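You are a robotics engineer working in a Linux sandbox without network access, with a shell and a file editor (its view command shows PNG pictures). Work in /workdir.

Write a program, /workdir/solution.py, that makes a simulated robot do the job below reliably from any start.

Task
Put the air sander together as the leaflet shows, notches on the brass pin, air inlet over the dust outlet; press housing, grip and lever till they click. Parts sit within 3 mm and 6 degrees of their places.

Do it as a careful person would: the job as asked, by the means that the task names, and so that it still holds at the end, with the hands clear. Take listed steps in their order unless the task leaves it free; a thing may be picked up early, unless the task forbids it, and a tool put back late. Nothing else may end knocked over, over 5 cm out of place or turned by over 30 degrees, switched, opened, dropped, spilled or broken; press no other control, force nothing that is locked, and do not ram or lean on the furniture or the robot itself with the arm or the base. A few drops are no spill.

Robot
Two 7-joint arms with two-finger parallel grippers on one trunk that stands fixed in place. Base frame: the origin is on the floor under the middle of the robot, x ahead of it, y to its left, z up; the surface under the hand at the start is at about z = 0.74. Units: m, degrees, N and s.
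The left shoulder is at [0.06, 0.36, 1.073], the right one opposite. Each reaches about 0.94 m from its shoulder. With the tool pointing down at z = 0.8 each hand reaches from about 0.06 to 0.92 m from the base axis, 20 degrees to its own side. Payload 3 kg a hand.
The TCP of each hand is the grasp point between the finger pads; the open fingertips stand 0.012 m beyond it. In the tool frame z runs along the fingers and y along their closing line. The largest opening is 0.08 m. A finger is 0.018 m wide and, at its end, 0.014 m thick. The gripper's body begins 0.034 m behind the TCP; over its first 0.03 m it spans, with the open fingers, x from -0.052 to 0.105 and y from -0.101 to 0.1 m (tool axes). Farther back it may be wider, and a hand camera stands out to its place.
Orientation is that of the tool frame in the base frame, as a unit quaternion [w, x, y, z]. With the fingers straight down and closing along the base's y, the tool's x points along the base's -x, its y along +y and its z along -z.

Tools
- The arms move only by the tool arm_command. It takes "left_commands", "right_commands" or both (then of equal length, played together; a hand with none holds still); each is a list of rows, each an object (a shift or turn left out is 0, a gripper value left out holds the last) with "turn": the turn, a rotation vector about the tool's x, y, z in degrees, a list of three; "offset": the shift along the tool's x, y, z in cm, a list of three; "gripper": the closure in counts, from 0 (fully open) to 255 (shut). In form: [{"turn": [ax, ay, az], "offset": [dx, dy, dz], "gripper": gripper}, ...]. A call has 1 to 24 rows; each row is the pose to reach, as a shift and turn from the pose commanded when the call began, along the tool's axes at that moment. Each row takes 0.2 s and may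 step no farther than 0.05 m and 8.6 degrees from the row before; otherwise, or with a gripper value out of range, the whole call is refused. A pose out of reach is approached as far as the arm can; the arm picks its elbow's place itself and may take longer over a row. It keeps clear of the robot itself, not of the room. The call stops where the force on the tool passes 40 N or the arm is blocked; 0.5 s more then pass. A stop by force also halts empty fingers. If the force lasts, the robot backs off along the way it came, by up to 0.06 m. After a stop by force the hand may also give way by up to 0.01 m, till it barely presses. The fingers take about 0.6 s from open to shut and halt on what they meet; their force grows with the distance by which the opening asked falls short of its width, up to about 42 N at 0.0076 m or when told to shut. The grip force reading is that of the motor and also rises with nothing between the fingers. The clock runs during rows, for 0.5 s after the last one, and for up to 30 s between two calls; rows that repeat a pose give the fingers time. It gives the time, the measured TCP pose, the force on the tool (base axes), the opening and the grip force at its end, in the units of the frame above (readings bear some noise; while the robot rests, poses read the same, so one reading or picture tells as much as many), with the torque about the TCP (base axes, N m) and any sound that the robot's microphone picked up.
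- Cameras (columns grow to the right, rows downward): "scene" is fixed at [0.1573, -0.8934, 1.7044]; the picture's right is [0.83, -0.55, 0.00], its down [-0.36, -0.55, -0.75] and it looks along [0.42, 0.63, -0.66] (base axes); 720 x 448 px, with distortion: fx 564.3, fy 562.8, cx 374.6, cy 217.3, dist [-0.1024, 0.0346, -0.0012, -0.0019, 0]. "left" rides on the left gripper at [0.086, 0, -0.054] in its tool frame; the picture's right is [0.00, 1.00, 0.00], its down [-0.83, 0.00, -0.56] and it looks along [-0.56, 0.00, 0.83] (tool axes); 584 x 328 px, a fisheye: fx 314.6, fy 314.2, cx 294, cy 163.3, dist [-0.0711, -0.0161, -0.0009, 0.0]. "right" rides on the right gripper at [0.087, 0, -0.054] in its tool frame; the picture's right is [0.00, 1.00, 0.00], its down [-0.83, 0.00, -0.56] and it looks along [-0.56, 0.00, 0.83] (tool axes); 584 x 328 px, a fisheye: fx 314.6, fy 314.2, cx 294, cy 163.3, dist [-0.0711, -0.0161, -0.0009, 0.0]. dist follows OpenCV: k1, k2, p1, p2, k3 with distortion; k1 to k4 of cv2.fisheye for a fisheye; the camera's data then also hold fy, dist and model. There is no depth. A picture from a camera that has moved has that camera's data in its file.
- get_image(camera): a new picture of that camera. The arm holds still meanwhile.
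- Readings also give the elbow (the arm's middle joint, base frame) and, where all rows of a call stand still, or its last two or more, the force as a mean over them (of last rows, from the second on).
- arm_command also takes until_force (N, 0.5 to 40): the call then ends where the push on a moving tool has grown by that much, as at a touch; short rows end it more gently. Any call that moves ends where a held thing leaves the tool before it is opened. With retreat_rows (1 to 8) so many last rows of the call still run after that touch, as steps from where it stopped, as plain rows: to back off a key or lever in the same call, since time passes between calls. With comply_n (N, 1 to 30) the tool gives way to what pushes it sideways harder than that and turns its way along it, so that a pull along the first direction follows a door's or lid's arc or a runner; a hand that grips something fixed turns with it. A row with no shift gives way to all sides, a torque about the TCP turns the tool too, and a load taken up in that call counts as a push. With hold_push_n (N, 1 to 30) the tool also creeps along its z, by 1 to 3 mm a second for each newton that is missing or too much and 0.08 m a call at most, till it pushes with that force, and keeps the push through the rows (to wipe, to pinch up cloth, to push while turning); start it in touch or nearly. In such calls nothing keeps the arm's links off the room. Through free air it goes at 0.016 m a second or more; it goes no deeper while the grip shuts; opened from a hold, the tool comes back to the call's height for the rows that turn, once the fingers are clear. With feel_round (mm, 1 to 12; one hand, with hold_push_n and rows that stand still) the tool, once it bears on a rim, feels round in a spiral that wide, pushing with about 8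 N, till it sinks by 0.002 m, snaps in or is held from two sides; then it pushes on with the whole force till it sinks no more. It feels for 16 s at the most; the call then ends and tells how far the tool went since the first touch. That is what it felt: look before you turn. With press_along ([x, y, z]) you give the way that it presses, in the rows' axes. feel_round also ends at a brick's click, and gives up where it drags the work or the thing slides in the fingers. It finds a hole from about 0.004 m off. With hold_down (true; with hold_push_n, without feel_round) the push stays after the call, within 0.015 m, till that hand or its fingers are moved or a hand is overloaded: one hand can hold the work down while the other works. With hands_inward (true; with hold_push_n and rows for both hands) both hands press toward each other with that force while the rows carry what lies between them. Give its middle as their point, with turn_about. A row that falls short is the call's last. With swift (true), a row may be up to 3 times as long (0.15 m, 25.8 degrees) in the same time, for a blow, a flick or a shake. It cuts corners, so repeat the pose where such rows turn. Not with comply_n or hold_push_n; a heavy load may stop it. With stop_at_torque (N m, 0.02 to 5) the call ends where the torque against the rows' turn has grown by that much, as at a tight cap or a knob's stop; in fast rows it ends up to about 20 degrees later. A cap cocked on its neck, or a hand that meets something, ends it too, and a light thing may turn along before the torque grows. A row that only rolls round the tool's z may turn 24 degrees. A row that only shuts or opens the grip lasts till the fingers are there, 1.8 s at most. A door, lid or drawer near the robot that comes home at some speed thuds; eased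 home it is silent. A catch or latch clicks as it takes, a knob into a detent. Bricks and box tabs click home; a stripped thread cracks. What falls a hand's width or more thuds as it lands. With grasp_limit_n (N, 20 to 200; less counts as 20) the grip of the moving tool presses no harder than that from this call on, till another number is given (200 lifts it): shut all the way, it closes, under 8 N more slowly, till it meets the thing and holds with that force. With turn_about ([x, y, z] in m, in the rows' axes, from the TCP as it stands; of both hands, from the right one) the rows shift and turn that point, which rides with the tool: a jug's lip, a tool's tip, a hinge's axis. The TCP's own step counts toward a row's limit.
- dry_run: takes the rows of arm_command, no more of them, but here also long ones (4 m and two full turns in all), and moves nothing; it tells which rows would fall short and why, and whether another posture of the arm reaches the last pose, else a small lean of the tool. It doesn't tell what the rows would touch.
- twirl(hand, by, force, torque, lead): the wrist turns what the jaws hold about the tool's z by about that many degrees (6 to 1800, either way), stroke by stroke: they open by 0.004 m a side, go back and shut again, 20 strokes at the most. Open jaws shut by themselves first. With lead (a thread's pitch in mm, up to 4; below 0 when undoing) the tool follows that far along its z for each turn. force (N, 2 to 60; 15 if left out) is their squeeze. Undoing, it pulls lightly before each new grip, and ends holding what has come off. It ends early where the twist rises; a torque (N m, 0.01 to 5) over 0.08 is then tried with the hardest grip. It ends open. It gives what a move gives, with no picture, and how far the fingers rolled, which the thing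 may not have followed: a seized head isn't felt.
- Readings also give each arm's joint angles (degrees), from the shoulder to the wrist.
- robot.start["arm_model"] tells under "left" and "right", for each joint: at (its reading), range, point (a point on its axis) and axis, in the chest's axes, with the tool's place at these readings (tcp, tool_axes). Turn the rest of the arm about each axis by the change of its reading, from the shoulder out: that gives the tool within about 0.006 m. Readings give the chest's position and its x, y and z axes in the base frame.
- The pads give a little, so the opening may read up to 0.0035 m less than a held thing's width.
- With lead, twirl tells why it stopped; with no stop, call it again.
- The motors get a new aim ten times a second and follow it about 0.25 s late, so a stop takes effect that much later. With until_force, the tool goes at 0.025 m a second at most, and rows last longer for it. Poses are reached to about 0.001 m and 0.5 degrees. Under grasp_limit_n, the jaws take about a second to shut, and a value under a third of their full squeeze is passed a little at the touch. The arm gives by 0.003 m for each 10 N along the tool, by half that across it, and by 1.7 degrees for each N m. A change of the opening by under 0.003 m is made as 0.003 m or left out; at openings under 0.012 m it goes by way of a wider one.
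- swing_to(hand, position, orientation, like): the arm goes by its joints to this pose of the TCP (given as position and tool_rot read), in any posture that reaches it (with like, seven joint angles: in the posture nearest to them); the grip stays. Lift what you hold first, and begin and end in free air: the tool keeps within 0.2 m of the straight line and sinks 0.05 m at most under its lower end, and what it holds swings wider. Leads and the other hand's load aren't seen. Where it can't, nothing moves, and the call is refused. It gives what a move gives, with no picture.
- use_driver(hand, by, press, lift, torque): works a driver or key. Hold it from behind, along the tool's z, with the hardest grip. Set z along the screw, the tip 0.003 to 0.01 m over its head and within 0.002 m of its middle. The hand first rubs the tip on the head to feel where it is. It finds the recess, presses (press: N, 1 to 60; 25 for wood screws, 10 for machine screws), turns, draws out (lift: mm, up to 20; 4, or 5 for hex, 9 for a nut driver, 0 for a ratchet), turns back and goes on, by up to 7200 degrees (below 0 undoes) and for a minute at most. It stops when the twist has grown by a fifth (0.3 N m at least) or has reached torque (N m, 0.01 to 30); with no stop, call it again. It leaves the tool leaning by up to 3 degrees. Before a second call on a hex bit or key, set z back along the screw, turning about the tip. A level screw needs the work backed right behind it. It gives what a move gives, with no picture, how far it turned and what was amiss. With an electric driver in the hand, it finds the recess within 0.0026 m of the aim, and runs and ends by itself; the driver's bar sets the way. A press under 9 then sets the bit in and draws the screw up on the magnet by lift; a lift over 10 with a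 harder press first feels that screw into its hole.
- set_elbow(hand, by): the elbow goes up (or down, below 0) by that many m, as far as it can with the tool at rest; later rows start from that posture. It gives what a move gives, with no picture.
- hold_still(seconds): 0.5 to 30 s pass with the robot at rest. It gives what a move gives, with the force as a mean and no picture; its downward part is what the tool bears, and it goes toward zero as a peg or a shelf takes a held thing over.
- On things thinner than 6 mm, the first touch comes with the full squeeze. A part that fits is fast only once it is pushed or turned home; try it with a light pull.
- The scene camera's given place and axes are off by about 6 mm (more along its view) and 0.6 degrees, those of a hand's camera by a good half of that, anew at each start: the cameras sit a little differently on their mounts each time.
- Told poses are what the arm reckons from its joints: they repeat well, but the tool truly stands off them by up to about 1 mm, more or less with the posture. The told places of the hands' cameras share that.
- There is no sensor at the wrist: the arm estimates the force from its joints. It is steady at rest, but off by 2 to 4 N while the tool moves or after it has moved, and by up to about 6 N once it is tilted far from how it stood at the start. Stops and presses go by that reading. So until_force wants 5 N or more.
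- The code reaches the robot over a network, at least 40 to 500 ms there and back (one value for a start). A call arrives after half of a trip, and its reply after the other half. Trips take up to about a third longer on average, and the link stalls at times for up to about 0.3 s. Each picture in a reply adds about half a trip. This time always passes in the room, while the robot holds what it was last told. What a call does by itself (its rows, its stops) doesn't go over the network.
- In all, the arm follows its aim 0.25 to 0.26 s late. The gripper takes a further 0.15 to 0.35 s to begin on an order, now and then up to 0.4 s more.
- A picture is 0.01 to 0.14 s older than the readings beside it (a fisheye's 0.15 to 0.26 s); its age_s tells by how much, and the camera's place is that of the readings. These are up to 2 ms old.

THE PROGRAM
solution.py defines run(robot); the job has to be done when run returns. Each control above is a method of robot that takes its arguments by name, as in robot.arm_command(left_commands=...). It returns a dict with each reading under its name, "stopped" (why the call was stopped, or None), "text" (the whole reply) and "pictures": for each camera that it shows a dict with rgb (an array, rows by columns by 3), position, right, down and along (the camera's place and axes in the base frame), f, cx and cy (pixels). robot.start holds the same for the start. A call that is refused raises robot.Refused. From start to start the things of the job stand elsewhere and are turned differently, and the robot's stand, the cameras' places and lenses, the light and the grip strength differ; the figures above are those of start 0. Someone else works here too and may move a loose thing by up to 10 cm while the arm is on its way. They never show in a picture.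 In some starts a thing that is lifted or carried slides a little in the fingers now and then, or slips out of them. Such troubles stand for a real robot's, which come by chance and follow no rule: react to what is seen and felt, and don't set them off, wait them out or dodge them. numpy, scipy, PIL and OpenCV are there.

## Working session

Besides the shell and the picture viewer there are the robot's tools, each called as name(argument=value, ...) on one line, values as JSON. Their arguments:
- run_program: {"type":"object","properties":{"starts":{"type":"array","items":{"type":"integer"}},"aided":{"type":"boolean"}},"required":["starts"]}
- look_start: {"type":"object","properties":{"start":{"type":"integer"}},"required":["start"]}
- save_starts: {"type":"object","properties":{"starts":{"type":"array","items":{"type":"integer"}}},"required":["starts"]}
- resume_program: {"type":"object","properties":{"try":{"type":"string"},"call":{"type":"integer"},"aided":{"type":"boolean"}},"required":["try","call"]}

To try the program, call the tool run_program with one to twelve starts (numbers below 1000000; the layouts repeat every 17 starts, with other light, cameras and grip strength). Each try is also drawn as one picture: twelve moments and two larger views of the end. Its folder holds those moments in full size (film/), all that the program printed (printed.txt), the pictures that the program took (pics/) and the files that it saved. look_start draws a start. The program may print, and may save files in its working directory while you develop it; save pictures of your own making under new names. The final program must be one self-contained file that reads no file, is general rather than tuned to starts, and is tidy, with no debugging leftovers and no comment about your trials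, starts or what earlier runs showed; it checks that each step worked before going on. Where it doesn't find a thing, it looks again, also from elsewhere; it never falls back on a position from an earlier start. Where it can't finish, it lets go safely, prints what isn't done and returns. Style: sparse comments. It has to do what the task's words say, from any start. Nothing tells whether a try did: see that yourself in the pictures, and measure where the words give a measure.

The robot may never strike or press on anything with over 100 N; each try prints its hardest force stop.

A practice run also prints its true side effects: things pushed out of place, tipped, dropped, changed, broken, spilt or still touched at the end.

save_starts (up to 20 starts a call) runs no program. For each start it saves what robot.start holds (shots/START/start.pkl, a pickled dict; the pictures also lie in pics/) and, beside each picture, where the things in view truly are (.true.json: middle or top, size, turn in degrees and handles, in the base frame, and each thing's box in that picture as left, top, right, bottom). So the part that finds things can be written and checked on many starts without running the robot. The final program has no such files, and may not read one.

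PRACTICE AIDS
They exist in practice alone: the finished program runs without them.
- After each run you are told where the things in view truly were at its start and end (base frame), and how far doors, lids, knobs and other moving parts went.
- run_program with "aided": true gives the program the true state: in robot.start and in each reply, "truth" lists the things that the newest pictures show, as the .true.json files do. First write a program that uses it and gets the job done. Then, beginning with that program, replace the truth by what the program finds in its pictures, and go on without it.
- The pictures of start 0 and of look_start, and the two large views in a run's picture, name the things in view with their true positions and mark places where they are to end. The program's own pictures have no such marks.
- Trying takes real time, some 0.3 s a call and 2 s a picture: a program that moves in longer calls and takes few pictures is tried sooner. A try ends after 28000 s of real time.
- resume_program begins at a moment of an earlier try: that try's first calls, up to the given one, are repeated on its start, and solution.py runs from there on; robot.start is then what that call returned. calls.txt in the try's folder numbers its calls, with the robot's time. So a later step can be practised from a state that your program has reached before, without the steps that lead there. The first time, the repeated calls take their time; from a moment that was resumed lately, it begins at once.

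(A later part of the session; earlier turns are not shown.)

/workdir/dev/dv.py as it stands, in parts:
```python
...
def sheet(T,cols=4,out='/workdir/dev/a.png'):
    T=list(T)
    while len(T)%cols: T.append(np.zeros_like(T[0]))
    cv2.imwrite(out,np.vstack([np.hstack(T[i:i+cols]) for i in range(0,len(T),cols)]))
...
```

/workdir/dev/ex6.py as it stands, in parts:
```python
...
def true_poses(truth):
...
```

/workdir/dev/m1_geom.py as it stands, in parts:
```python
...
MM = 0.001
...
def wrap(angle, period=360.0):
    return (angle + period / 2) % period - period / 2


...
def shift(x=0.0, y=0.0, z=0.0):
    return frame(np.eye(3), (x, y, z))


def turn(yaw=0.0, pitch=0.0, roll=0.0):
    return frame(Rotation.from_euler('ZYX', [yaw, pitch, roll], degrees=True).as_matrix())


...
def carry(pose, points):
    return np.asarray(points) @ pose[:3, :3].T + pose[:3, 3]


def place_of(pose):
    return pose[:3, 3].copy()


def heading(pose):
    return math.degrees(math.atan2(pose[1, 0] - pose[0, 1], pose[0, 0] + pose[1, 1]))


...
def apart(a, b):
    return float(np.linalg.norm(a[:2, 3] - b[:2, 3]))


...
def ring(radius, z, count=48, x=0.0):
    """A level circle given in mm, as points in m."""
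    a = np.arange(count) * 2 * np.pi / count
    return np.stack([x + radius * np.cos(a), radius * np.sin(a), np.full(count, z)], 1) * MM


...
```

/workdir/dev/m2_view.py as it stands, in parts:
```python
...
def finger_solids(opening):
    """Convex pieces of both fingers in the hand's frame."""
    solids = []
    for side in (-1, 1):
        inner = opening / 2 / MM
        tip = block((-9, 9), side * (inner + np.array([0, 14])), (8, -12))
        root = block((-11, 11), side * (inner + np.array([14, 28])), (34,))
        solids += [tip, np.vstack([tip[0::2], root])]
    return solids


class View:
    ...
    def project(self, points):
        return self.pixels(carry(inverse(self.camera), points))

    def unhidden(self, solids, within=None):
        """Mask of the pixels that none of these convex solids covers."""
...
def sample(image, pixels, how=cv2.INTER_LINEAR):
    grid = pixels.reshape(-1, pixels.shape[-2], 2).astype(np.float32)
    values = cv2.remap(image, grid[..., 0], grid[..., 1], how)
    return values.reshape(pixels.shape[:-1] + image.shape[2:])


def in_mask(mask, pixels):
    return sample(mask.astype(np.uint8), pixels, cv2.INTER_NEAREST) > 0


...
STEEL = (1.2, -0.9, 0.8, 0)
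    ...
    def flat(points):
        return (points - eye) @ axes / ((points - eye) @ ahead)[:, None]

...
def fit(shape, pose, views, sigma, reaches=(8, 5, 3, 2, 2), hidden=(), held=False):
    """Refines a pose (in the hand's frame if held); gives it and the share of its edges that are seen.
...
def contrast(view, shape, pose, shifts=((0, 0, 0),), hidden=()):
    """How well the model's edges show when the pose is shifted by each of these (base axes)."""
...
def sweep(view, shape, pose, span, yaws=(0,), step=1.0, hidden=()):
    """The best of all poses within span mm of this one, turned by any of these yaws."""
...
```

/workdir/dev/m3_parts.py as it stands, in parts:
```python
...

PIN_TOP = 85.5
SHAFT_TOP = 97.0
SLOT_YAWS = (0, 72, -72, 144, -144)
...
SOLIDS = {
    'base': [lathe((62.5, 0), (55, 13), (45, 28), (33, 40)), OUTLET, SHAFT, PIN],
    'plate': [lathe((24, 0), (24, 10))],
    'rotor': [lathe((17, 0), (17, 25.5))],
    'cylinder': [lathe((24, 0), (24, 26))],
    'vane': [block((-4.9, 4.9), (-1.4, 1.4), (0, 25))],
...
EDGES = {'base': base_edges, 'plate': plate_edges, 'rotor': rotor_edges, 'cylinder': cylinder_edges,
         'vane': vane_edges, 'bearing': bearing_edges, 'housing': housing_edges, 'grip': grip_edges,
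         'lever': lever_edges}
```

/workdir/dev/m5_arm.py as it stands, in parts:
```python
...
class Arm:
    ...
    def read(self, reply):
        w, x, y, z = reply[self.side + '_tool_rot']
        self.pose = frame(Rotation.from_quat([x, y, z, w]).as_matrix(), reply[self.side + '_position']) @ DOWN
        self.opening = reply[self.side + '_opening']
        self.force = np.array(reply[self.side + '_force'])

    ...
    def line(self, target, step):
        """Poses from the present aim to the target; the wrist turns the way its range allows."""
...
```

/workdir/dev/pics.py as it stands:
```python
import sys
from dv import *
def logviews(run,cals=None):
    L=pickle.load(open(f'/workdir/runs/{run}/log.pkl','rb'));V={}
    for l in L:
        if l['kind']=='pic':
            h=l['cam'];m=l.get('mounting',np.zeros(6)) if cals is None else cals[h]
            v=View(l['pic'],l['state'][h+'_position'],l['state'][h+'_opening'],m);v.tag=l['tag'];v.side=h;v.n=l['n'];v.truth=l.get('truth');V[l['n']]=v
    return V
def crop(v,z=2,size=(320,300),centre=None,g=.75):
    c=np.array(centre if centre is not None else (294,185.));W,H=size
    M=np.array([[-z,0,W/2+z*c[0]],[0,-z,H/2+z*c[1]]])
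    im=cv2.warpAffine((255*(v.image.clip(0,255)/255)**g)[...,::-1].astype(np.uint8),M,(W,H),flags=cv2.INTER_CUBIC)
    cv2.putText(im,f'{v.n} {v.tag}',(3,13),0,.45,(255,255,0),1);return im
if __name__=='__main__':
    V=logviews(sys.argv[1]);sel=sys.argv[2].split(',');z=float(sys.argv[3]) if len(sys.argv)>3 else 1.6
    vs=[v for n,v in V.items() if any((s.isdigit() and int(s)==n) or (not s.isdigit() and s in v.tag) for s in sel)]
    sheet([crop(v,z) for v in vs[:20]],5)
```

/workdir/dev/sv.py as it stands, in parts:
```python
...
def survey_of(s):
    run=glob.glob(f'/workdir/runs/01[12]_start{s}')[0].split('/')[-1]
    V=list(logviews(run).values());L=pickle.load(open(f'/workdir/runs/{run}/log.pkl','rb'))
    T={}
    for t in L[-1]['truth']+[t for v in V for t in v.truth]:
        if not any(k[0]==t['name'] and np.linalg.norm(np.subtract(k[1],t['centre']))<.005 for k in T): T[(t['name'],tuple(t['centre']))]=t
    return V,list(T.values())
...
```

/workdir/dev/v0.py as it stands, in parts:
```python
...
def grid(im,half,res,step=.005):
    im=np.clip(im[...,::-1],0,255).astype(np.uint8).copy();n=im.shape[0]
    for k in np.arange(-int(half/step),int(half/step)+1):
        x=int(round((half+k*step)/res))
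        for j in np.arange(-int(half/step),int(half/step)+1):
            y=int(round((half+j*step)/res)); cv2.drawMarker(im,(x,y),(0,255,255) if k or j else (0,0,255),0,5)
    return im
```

View /workdir/dev/a.png

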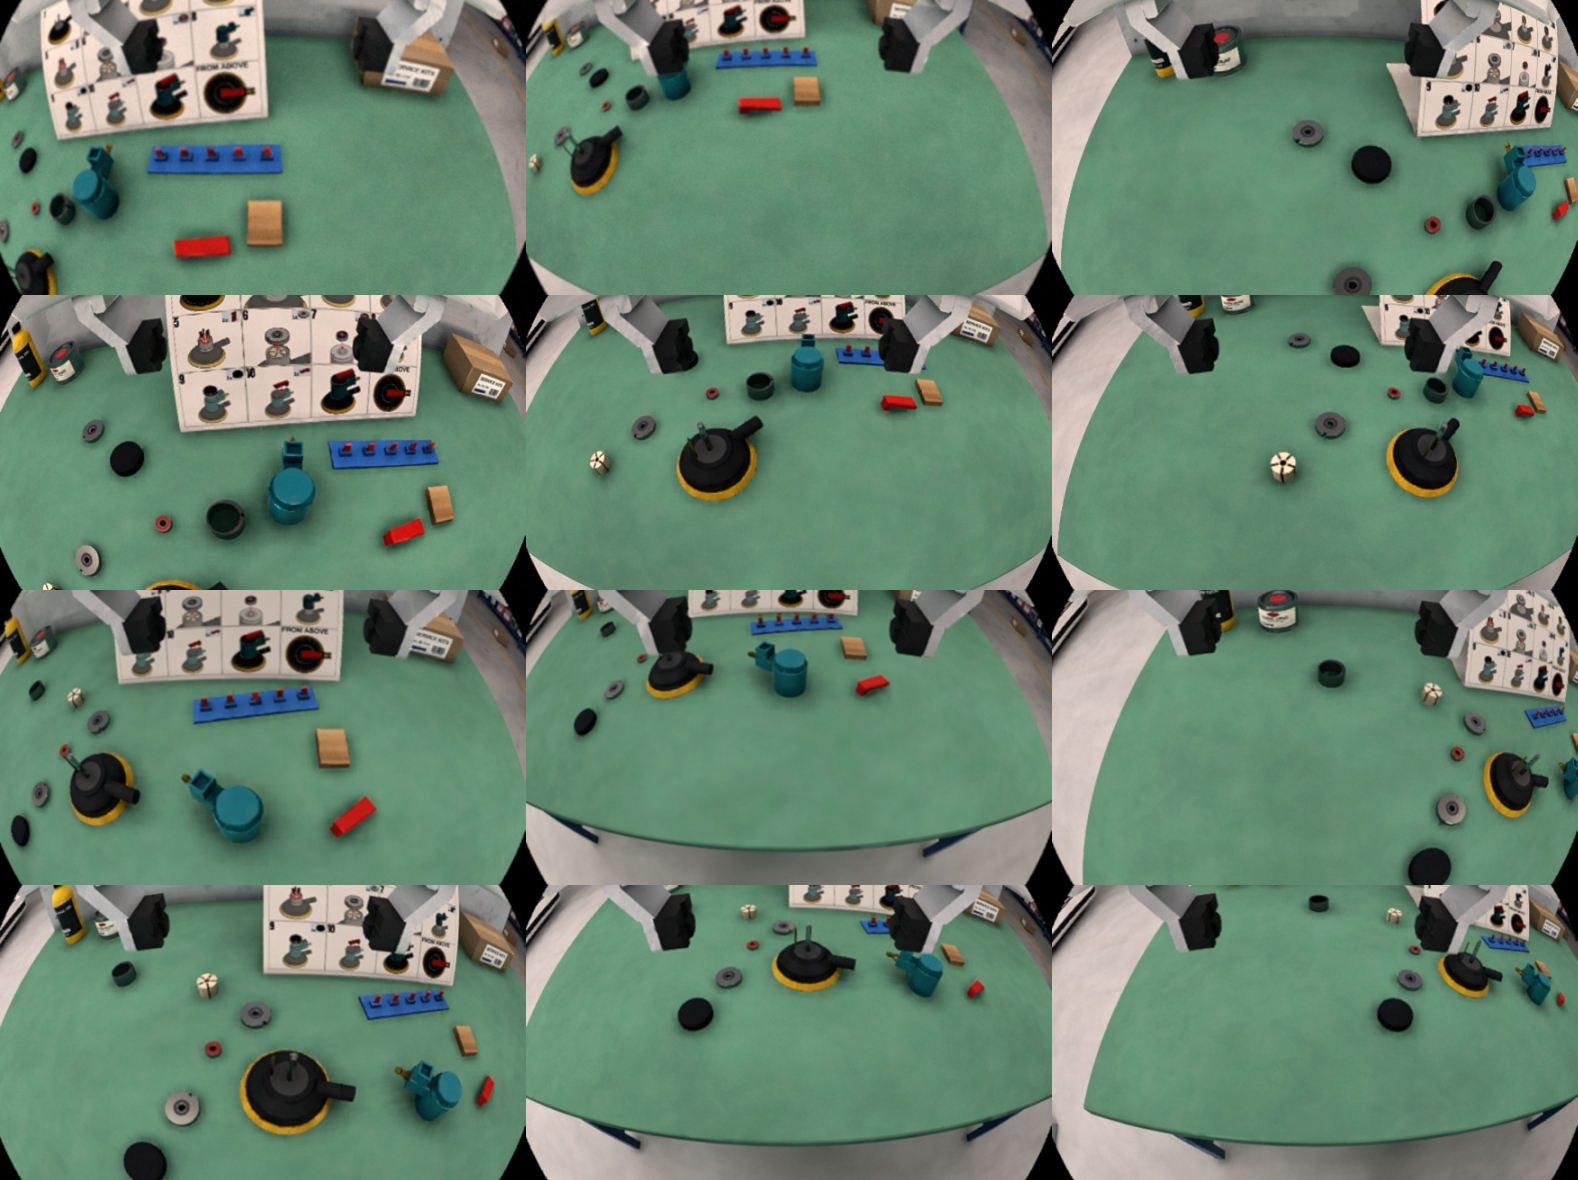

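```bash
cd /workdir/dev; cat > col2.py <<'EOF'
from sv import *
probes={'base':[('yel',59,7),('blk',44,24),('mat',74,0)],'plate':[('ring',17,10),('mat',34,5)],'cylinder':[('in',8,26),('rim',22,26),('mat',36,13)],'grip':[('in',15,18),('mat',38,9)],'rotor':[('top',13,25.5)],'bearing':[('red',8.5,9),('mid',2,9)],'housing':[('cap',14,65),('side',27,40)],'vane':[('v',.5,21),('st',14,0)],'lever':[('t',3,20)]}
D={}
for s in range(34,51):
    V,tr=survey_of(s);W=true_poses(tr)
    W['rest']=[shift(*t['centre'][:2],.74) for t in tr if t['name']=='lever rest'];probes['rest']=[('t',12,14)]
    W['leaf']=[shift(*t['centre'][:2],.74)@turn(t['yaw']+90)@shift(-.0965+.006,.2) for t in tr if t['name']=='leaflet'];probes['leaf']=[('t',2,12)]
    for v in V:
        for k,ps in W.items():
            for p in ps:
                if np.linalg.norm(place_of(p)-place_of(v.camera))>.5: continue
                for name,r,z in probes[k]:
                    px=v.project(carry(p,ring(r,z,24)))
                    if in_mask(v.clear,px).all():
                        c=np.median(sample(v.image,px),0)+8;D.setdefault((k,name),[]).append([np.log(c[0]/c[1]),np.log(c[2]/c[1]),c.mean()-8])
for k,v in D.items():
    v=np.array(v);print(k,len(v),'r/g',np.percentile(v[:,0],[1,10,50,90,99]),'b/g',np.percentile(v[:,1],[1,10,50,90,99]),'lum',np.percentile(v[:,2],[1,10,50,90,99]).round())
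V,tr=survey_of(37);W=logviews('010_start0')
sheet([(v.image.clip(0,255)*np.where(v.clear,1,.5)[...,None]).astype(np.uint8)[::-1,::-1,::-1][:200] for v in (V[1],W[168 if 168 in W else 170],W[90],W[344])],2)
EOF
python3 col2.py
```

```text
('base', 'yel') 41 r/g [-0.24 -0.14  0.15  0.28  0.29] b/g [-1.29 -1.23 -0.96 -0.78 -0.54] lum [ 55.  70.  91. 103. 108.]
('base', 'blk') 42 r/g [-0.09 -0.05 -0.01  0.02  0.04] b/g [-0.1  -0.04 -0.    0.03  0.07] lum [18. 22. 25. 28. 29.]
('base', 'mat') 38 r/g [-0.37 -0.36 -0.35 -0.34 -0.32] b/g [-0.24 -0.23 -0.22 -0.21 -0.2 ] lum [ 99. 102. 107. 111. 114.]
('vane', 'v') 162 r/g [-0.25 -0.07  0.79  1.41  1.61] b/g [-0.85 -0.52 -0.06  0.38  0.51] lum [ 29.  36.  69. 108. 118.]
('vane', 'st') 162 r/g [-0.67 -0.64 -0.61 -0.56 -0.51] b/g [0.43 0.48 0.52 0.54 0.56] lum [82. 87. 91. 95. 97.]
('lever', 't') 31 r/g [1.18 1.49 1.66 1.75 1.94] b/g [-0.2  -0.19 -0.16 -0.13 -0.08] lum [77. 79. 85. 92. 95.]
('rest', 't') 36 r/g [0.24 0.26 0.3  0.32 0.34] b/g [-0.45 -0.45 -0.43 -0.41 -0.33] lum [121. 122. 125. 129. 131.]
('housing', 'cap') 40 r/g [-1.16 -1.08 -1.01 -0.91 -0.9 ] b/g [0.05 0.07 0.08 0.09 0.1 ] lum [ 84.  88.  91.  96. 100.]
('housing', 'side') 39 r/g [-1.27 -1.19 -1.05 -0.86 -0.83] b/g [-0.13 -0.04  0.03  0.07  0.09] lum [43. 51. 58. 70. 74.]
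('plate', 'ring') 67 r/g [-0.08 -0.04  0.02  0.04  0.07] b/g [-0.11 -0.07 -0.01  0.01  0.07] lum [ 69.  81.  96. 145. 176.]
('cylinder', 'in') 35 r/g [-0.61 -0.57 -0.49 -0.43 -0.36] b/g [-0.34 -0.32 -0.23 -0.16 -0.13] lum [ 9. 10. 16. 22. 25.]
('cylinder', 'rim') 35 r/g [-0.37 -0.27 -0.14 -0.07 -0.04] b/g [-0.17 -0.14 -0.06 -0.03 -0.  ] lum [35. 44. 59. 77. 93.]
('cylinder', 'mat') 35 r/g [-0.4  -0.38 -0.36 -0.34 -0.31] b/g [-0.22 -0.22 -0.21 -0.2  -0.17] lum [ 83.  88.  98. 108. 113.]
('rotor', 'top') 39 r/g [-0.07 -0.03  0.06  0.1   0.12] b/g [-0.19 -0.17 -0.15 -0.12 -0.09] lum [139. 151. 193. 221. 229.]
('bearing', 'red') 37 r/g [0.01 0.34 0.6  0.96 1.21] b/g [-0.21 -0.18 -0.13 -0.08 -0.02] lum [ 57.  59.  70.  93. 103.]
('bearing', 'mid') 38 r/g [-0.47 -0.18  0.5   0.86  0.97] b/g [-0.29 -0.2  -0.12 -0.05  0.04] lum [ 6. 14. 43. 75. 93.]
('grip', 'in') 35 r/g [-0.05 -0.03 -0.    0.02  0.04] b/g [0.02 0.03 0.08 0.11 0.12] lum [18. 20. 22. 25. 25.]
('grip', 'mat') 30 r/g [-0.38 -0.37 -0.36 -0.34 -0.33] b/g [-0.22 -0.22 -0.21 -0.2  -0.19] lum [ 83.  92.  99. 107. 117.]
('plate', 'mat') 64 r/g [-0.37 -0.37 -0.35 -0.34 -0.32] b/g [-0.22 -0.22 -0.21 -0.2  -0.19] lum [ 99. 102. 110. 116. 119.]
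('leaf', 't') 17 r/g [0.03 0.04 0.06 0.09 0.09] b/g [-0.08 -0.07 -0.06 -0.04 -0.03] lum [170. 176. 184. 197. 211.]
```

View /workdir/dev/a.png

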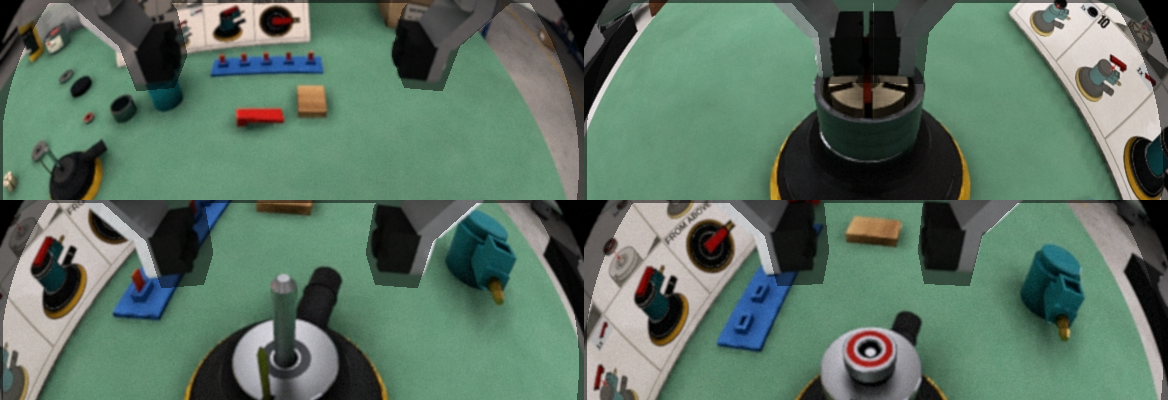

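```bash
cd /workdir/dev; python3 - <<'EOF'
s=open('m2_view.py').read()
s=s.replace("np.array([0, 14])), (8, -12))","np.array([0, 16])), (8, -12))").replace("np.array([14, 28])), (34,))","np.array([14, 36])), (34,))")
open('m2_view.py','w').write(s)
EOF
cat > m4_find.py <<'EOF'

# ---------------------------------------------------------------- finding things on the bench

TABLE = 0.74
CELL = 2 * MM
COUNTS = {'base': 1, 'plate': 2, 'rotor': 1, 'cylinder': 1, 'vane': 5, 'bearing': 1, 'housing': 1, 'grip': 1, 'lever': 1}
RESTING = {'vane': shift(z=6.3 * MM), 'lever': shift(z=2.2 * MM) @ turn(0, -14)}

# Colour, inner and outer radius, height, and the least share of that ring that shows the colour.
TEMPLATES = {
    'base': [('yellow', 55, 63, 7, 0.25), ('black', 36, 50, 25, 0.5), ('mat', 68, 78, 0, 0.3)],
    'plate': [('grey', 12, 22, 9, 0.7), ('mat', 31, 37, 7, 0.45)],
    'rotor': [('cream', 6, 16, 25, 0.4), ('mat', 24, 30, 25, 0.4)],
    'cylinder': [('shade', 0, 17, 25, 0.5), ('rim', 20, 24, 25, 0.2), ('mat', 31, 37, 25, 0.4)],
    'vane': [('red', 0, 4, 25, 0.25), ('blue', 9, 18, 15, 0.3)],
    'bearing': [('red', 6, 11, 9, 0.3), ('mat', 18, 25, 7, 0.55)],
    'housing': [('teal', 0, 23, 65, 0.75), ('teal', 0, 28, 50, 0.7), ('teal', 0, 27, 7, 0.6), ('mat', 36, 44, 25, 0.25)],
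    'grip': [('black', 0, 28, 15, 0.75), ('mat', 36, 42, 9, 0.45)],
    'lever': [('red', 0, 11, 15, 0.7), ('mat', 42, 50, 9, 0.4)],
}


def colour_classes(image):
    soft = cv2.GaussianBlur(image, (0, 0), 0.7) + 8
    red, blue = np.log(soft[..., 0] / soft[..., 1]), np.log(soft[..., 2] / soft[..., 1])
    light = soft.mean(2) - 8
    return {
        'mat': (np.abs(red + 0.37) < 0.16) & (np.abs(blue + 0.23) < 0.13) & (light > 52),
        'yellow': (blue < -0.6) & (np.abs(red - 0.2) < 0.35) & (light > 42),
        'black': (light < 45) & (red > -0.2) & (blue > -0.15),
        'shade': (light < 48) & (red < -0.2) & (blue < -0.03),
        'grey': (np.abs(red) < 0.18) & (np.abs(blue) < 0.14) & (light > 45),
        'rim': (np.abs(red) < 0.26) & (np.abs(blue) < 0.16) & (light > 28),
        'cream': (np.abs(red - 0.04) < 0.17) & (blue < -0.04) & (blue > -0.35) & (light > 130),
        'white': (np.abs(red) < 0.2) & (np.abs(blue) < 0.18) & (light > 115),
        'red': (red > 0.45) & (light > 25),
        'teal': (red < -0.66) & (np.abs(blue - 0.04) < 0.2),
        'blue': (red < -0.2) & (blue > 0.28),
    }


class Plan:
    """A view's colours seen straight from above, on level planes."""

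    def __init__(self, view, xs, ys, hidden=()):
        self.view = view
        self.grid = np.stack(np.meshgrid(xs, ys, indexing='ij'), -1)
        self.classes = dict(colour_classes(view.image), clear=view.unhidden(hidden, view.clear))
        self.planes = {}

    def layer(self, name, z):
        if z not in self.planes:
            self.planes[z] = self.view.project(np.dstack([self.grid, np.full(self.grid.shape[:2], TABLE + z * MM)]))
        return in_mask(self.classes[name] & self.classes['clear'], self.planes[z])

    def share(self, name, inner, outer, z):
        steps = np.arange(-(outer // 2), outer // 2 + 1) * CELL / MM
        radius = np.hypot(steps[:, None], steps)
        kernel = ((radius >= inner) & (radius <= outer)).astype(np.float32)
        hits, seen = (cv2.filter2D(self.layer(n, z).astype(np.float32), -1, kernel / kernel.sum(),
                                   borderType=cv2.BORDER_CONSTANT) for n in (name, 'clear'))
        return hits / np.maximum(seen, 0.7)

    def peaks(self, template):
        shares = [self.share(*row[:4]) for row in template]
        score = np.mean(shares, 0) * np.all([s >= row[4] for s, row in zip(shares, template)], 0)
        found = []
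        while score.max() > 0 and len(found) < 8:
            at = np.unravel_index(score.argmax(), score.shape)
            found.append(self.grid[at])
            score[np.linalg.norm(self.grid - self.grid[at], axis=2) < 28 * MM] = 0
        return found

    def blob(self, name, z, near):
        """Middle and heading of the patch of this colour that is nearest to a point."""
        labels, _ = ndimage.label(ndimage.binary_closing(self.layer(name, z), iterations=2))
        distance = np.where(labels > 0, np.linalg.norm(self.grid - near, axis=2), np.inf)
        points = self.grid[labels == labels.flat[distance.argmin()]]
        middle, (length, width), yaw = cv2.minAreaRect((points / MM).astype(np.float32))
        return np.array(middle) * MM, yaw + 90 * (width > length)


def on_table(kind, xy, yaw=0.0):
    return shift(*xy, TABLE) @ turn(yaw) @ RESTING.get(kind, np.eye(4))


def table_edges(kind):
    return standing_vane_edges if kind == 'vane' else EDGES[kind]


def find_notch(view, pose, top, hidden=()):
    """Turns a plate's or the cylinder's pose to its notch; also tells how plainly the notch shows."""
    pixels = view.project(carry(pose, np.stack([ring(radius, top, 180) for radius in (21, 22, 23)])))
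    seen = in_mask(view.unhidden(hidden, view.clear), pixels).all(0)
    steel = np.log(np.maximum(sample(view.image, pixels) @ STEEL[:3], 0).mean(0) + 15)
    inside = ndimage.uniform_filter1d(steel, 5, mode='wrap')
    dip = np.minimum(np.roll(inside, 7), np.roll(inside, -7)) - inside
    dip[~ndimage.minimum_filter1d(seen, 15, mode='wrap')] = 0
    best = dip.argmax()
    rival = dip[np.abs(wrap(2.0 * (np.arange(180) - best))) > 20].max()
    return pose @ turn(2 * best + 180), float(dip[best] - max(rival, 0))


def settle(kind, pose, view, span=4.0, any_yaw=False, hidden=()):
    """Fits a part that rests on the bench; gives its pose and the share of its edges that are seen."""
    shape = table_edges(kind)
    yaws = (0,)
    if any_yaw and kind in ('base', 'housing', 'rotor'):
        yaws = range(0, 72, 6) if kind == 'rotor' else range(0, 360, 8)
    pose = sweep(view, shape, pose, span, yaws, max(1.0, span / 4), hidden)
    sigma = {'lever': (4, 4, 0.3, 0, 0.5, 6), 'vane': (3, 3, 0, 0, 0, 1), 'grip': (4, 4, 0, 0, 0, 0),
             'bearing': (4, 4, 0, 0, 0, 0)}.get(kind, (4, 4, 0, 0, 0, 6))
    pose, share = fit(shape, pose, [view], sigma, (4, 3, 2), hidden)
    if any_yaw and kind in ('plate', 'cylinder'):
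        pose, _ = find_notch(view, pose, HEIGHTS[kind], hidden)
        pose, share = fit(shape, pose, [view], sigma, (3, 2), hidden)
    return pose, share


def detect(view, kinds=tuple(COUNTS), hidden=()):
    """All parts in a view that rest the right way up, as (kind, pose, trust)."""
    eye = place_of(view.camera)
    middle = eye[:2] + 0.6 * (eye[2] - TABLE) * view.hand[:2, 0]
    span = np.arange(-1, 1, CELL / (0.1 + eye[2] - TABLE)) * (0.1 + eye[2] - TABLE)
    plan = Plan(view, middle[0] + span, middle[1] + span, hidden)
    found = []
    for kind in kinds:
        for xy in plan.peaks(TEMPLATES[kind]):
            guesses = [on_table(kind, xy)]
            if kind == 'vane':
                guesses = [on_table(kind, xy, plan.blob('blue', 7, xy)[1])]
            elif kind == 'lever':
                xy, yaw = plan.blob('red', 9, xy)
                guesses = [on_table(kind, xy, yaw + flip) @ shift(29 * MM, 0, -7 * MM) for flip in (0, 180)]
                guesses = [on_table(kind, guess[:2, 3], heading(guess)) for guess in guesses]
            fits = [settle(kind, guess, view, 8 if kind == 'lever' else 4, True, hidden) for guess in guesses]
            pose, share = max(fits, key=lambda entry: entry[1] + contrast(view, table_edges(kind), entry[0])[0])
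            if share > 0.55:
                found.append((kind, pose, share * min(1.0, 0.3 / np.linalg.norm(place_of(pose) - eye)) ** 2))
    return found


def merge(sightings):
    """One entry for each thing that was seen, the most trusted first."""
    things = []
    for kind, pose, trust in sorted(sightings, key=lambda entry: -entry[2]):
        same = [thing for thing in things if thing[0] == kind and apart(thing[1], pose) < 22 * MM]
        if same:
            same[0][2] += trust
        else:
            things.append([kind, pose, trust])
    kept = []
    for kind, pose, trust in sorted(things, key=lambda entry: -entry[2]):
        if all(apart(pose, other) > 22 * MM for _, other, _ in kept):
            kept.append((kind, pose, trust))
    return kept


def solids_of(kind, pose):
    return [carry(pose, solid) for solid in SOLIDS[kind]]


def furniture(views, hidden):
    """Points on top of whatever else stands on the bench: low things, the leaning leaflet, tall things."""
    step = 4 * MM
    plans = [Plan(view, np.arange(0.2, 1.2, step), np.arange(-0.7, 0.7, step), hidden) for view in views]
    mat, blue, white, seen = (np.any([plan.layer(name, 0) for plan in plans], 0)
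                              for name in ('mat', 'blue', 'white', 'clear'))
    taken = ndimage.binary_opening(seen & ~mat & (np.cumsum(mat, 0) > 5), iterations=2)
    stand = taken & ndimage.binary_closing(blue, iterations=3)
    labels, _ = ndimage.label(ndimage.binary_opening(taken & ~stand, iterations=2))
    tall = (labels > 0) & (np.bincount(labels.ravel())[labels] * step ** 2 > 0.008)
    rows = np.arange(len(tall))[:, None]
    front = np.maximum.accumulate(np.where(tall, 0, rows), 0)
    columns = np.arange(tall.shape[1])
    paper = ndimage.maximum_filter(white, (5, 9))[np.minimum(front + 2, len(tall) - 1), columns]
    height = np.where(tall, np.where(paper, np.minimum(1.9 * step * (rows - front), 0.27), 0.2), 0.016)
    keep = taken & (columns % 2 == 0) & ((rows - front < 40) & ((rows - front < 20) | (rows % 2 == 0)))
    return np.dstack([plans[0].grid, TABLE + height])[keep]
EOF
python3 - <<'EOF'
s=open('/workdir/dev/m3_parts.py').read()
s=s.replace("PIN_TOP = 85.5\n","HEIGHTS = {'base': 40, 'plate': 10, 'rotor': 25.5, 'cylinder': 26, 'vane': 25, 'bearing': 9, 'housing': 65,\n           'grip': 18, 'lever': 22.2}\nPIN_TOP = 85.5\n")
open('/workdir/dev/m3_parts.py','w').write(s)
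EOF
cat > d1.py <<'EOF'
from sv import *
import time
from multiprocessing import Pool
def job(s):
    V,tr=survey_of(s);W=true_poses(tr);t=time.time()
    S=[d for v in V for d in detect(v)];M=merge(S);line=f'{s} {time.time()-t:.0f}s'
    for k in COUNTS:
        m=[e for e in M if e[0]==k];line+=f' {k[:3]}:'
        for p in W[k]:
            e=[x for x in m if apart(x[1],p)<.015]
            if not e: line+='MISS ';continue
            per={'rotor':72,'vane':180}.get(k,360);dy=wrap(heading(e[0][1])-heading(p),per)*(k not in('grip','bearing'))
            line+=f'{e[0][2]:.1f}'+(f'(yaw{dy:.0f})' if abs(dy)>5 else '')+' '
        for x in m:
            if all(apart(x[1],p)>=.015 for p in W[k]): line+=f'FALSE{x[2]:.1f}@{x[1][0,3]:.2f},{x[1][1,3]:.2f} '
    F=furniture(V,[q for k,p,_ in M for q in solids_of(k,p)])
    im=np.zeros((250,350,3),np.uint8)
    for p in F: cv2.circle(im,(int((.7-p[1])/.004),int((1.2-p[0])/.004)),1,[int(c) for c in cv2.applyColorMap(np.uint8([[(p[2]-.74)*900]]),cv2.COLORMAP_JET)[0,0]],-1)
    for k,p,_ in M: cv2.putText(im,k[0],(int((.7-p[1,3])/.004)-3,int((1.2-p[0,3])/.004)+3),0,.35,(255,255,255),1)
    for t in tr:
        if t['name']=='leaflet':
            q=carry(shift(*t['centre'][:2],.74)@turn(t['yaw']+90),[[-.0965,-.21,0],[-.0965,.21,0]])
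            cv2.line(im,*[(int((.7-p[1])/.004),int((1.2-p[0])/.004)) for p in q],(255,255,255),1)
    return line,im[:220]
with Pool(2) as P: R=P.map(job,range(34,51))
for l,_ in R: print(l)
sheet([r[1] for r in R][:16],4)
EOF
OMP_NUM_THREADS=1 python3 d1.py
```

```text
34 7s bas:2.3  pla:2.6 1.1  rot:1.9  cyl:1.4  van:1.8 1.7 1.4 1.0 1.1  bea:0.8  hou:0.8  gri:1.0  lev:1.7 
35 8s bas:1.4  pla:1.0 2.4 FALSE0.2@0.92,0.53  rot:1.2  cyl:0.8  van:2.1 2.3 2.3 2.2 1.9  bea:0.5  hou:1.0  gri:1.7  lev:4.1 
36 7s bas:1.2  pla:1.1 2.4  rot:2.6  cyl:1.3(yaw-7)  van:1.4 1.3 1.6 1.5 1.4  bea:1.5  hou:0.8  gri:2.0  lev:5.8 
37 8s bas:1.2  pla:1.0 1.9(yaw-123)  rot:0.9  cyl:1.7  van:1.9 1.9 1.2 1.2 1.2  bea:1.2  hou:1.5  gri:1.2  lev:5.2 
38 8s bas:1.4  pla:1.0 0.7  rot:2.1  cyl:1.3(yaw-103)  van:2.0 2.5 2.6 2.6 2.6  bea:1.4  hou:1.2  gri:1.5  lev:3.9 
39 8s bas:2.1  pla:1.2 1.2  rot:2.0  cyl:0.8  van:1.6 1.8 1.7 1.5 1.1  bea:1.1  hou:1.3  gri:1.6  lev:6.2 
40 9s bas:2.4  pla:1.4 1.2  rot:2.2 FALSE0.2@0.93,0.19  cyl:0.8  van:1.5 1.5 1.6 1.3 1.2  bea:0.9  hou:1.2  gri:0.9  lev:4.8 
41 8s bas:2.1  pla:1.3 1.5  rot:1.4  cyl:1.6  van:1.7 1.3 1.1 1.0 1.0  bea:1.0  hou:1.7  gri:1.6  lev:5.4 
42 7s bas:2.4  pla:1.0 1.3  rot:2.2  cyl:0.9(yaw-152)  van:2.2 2.2 1.7 1.4 1.4  bea:0.4  hou:1.3  gri:1.9  lev:3.2 
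43 8s bas:2.1  pla:1.2 1.1  rot:2.2 FALSE0.1@0.94,0.46  cyl:1.4  van:1.7 1.4 1.3 1.5 1.4  bea:1.1  hou:1.4  gri:2.6  lev:2.4 
44 9s bas:1.3  pla:0.8 1.7  rot:1.0  cyl:0.7  van:2.0 2.3 2.2 1.9 1.6  bea:0.7  hou:1.8  gri:0.7  lev:3.8 
45 7s bas:2.7  pla:0.9 1.2  rot:2.3  cyl:1.2  van:1.5 1.7 1.6 1.7 1.3  bea:1.3  hou:0.9  gri:1.6  lev:1.9 
46 7s bas:2.4(yaw-10)  pla:1.1(yaw-51) 1.4  rot:1.0  cyl:0.9(yaw34)  van:1.9 1.9 1.9 1.5 0.9  bea:1.5  hou:1.5  gri:0.9  lev:2.7 
47 7s bas:2.5(yaw32)  pla:1.4 1.4  rot:1.9  cyl:1.2  van:2.0 1.6 1.4 1.4 1.6  bea:0.5  hou:0.8  gri:1.0  lev:3.8 
48 8s bas:2.2  pla:2.2 1.3 FALSE0.1@0.91,-0.03  rot:1.2  cyl:0.5(yaw6)  van:1.2 1.0 0.9 0.9 0.9  bea:1.0  hou:1.2  gri:2.6  lev:3.3 
49 8s bas:2.0  pla:1.9 1.2  rot:2.7  cyl:1.4  van:1.5 1.2 1.2 1.0 1.0  bea:0.7  hou:1.3  gri:1.1  lev:4.0 
50 8s bas:2.4(yaw-69)  pla:1.3 1.8  rot:1.7  cyl:1.0  van:1.4 1.2 1.2 1.1 1.2  bea:0.7  hou:1.1  gri:2.2  lev:3.6 FALSE0.2@0.78,-0.10 
```

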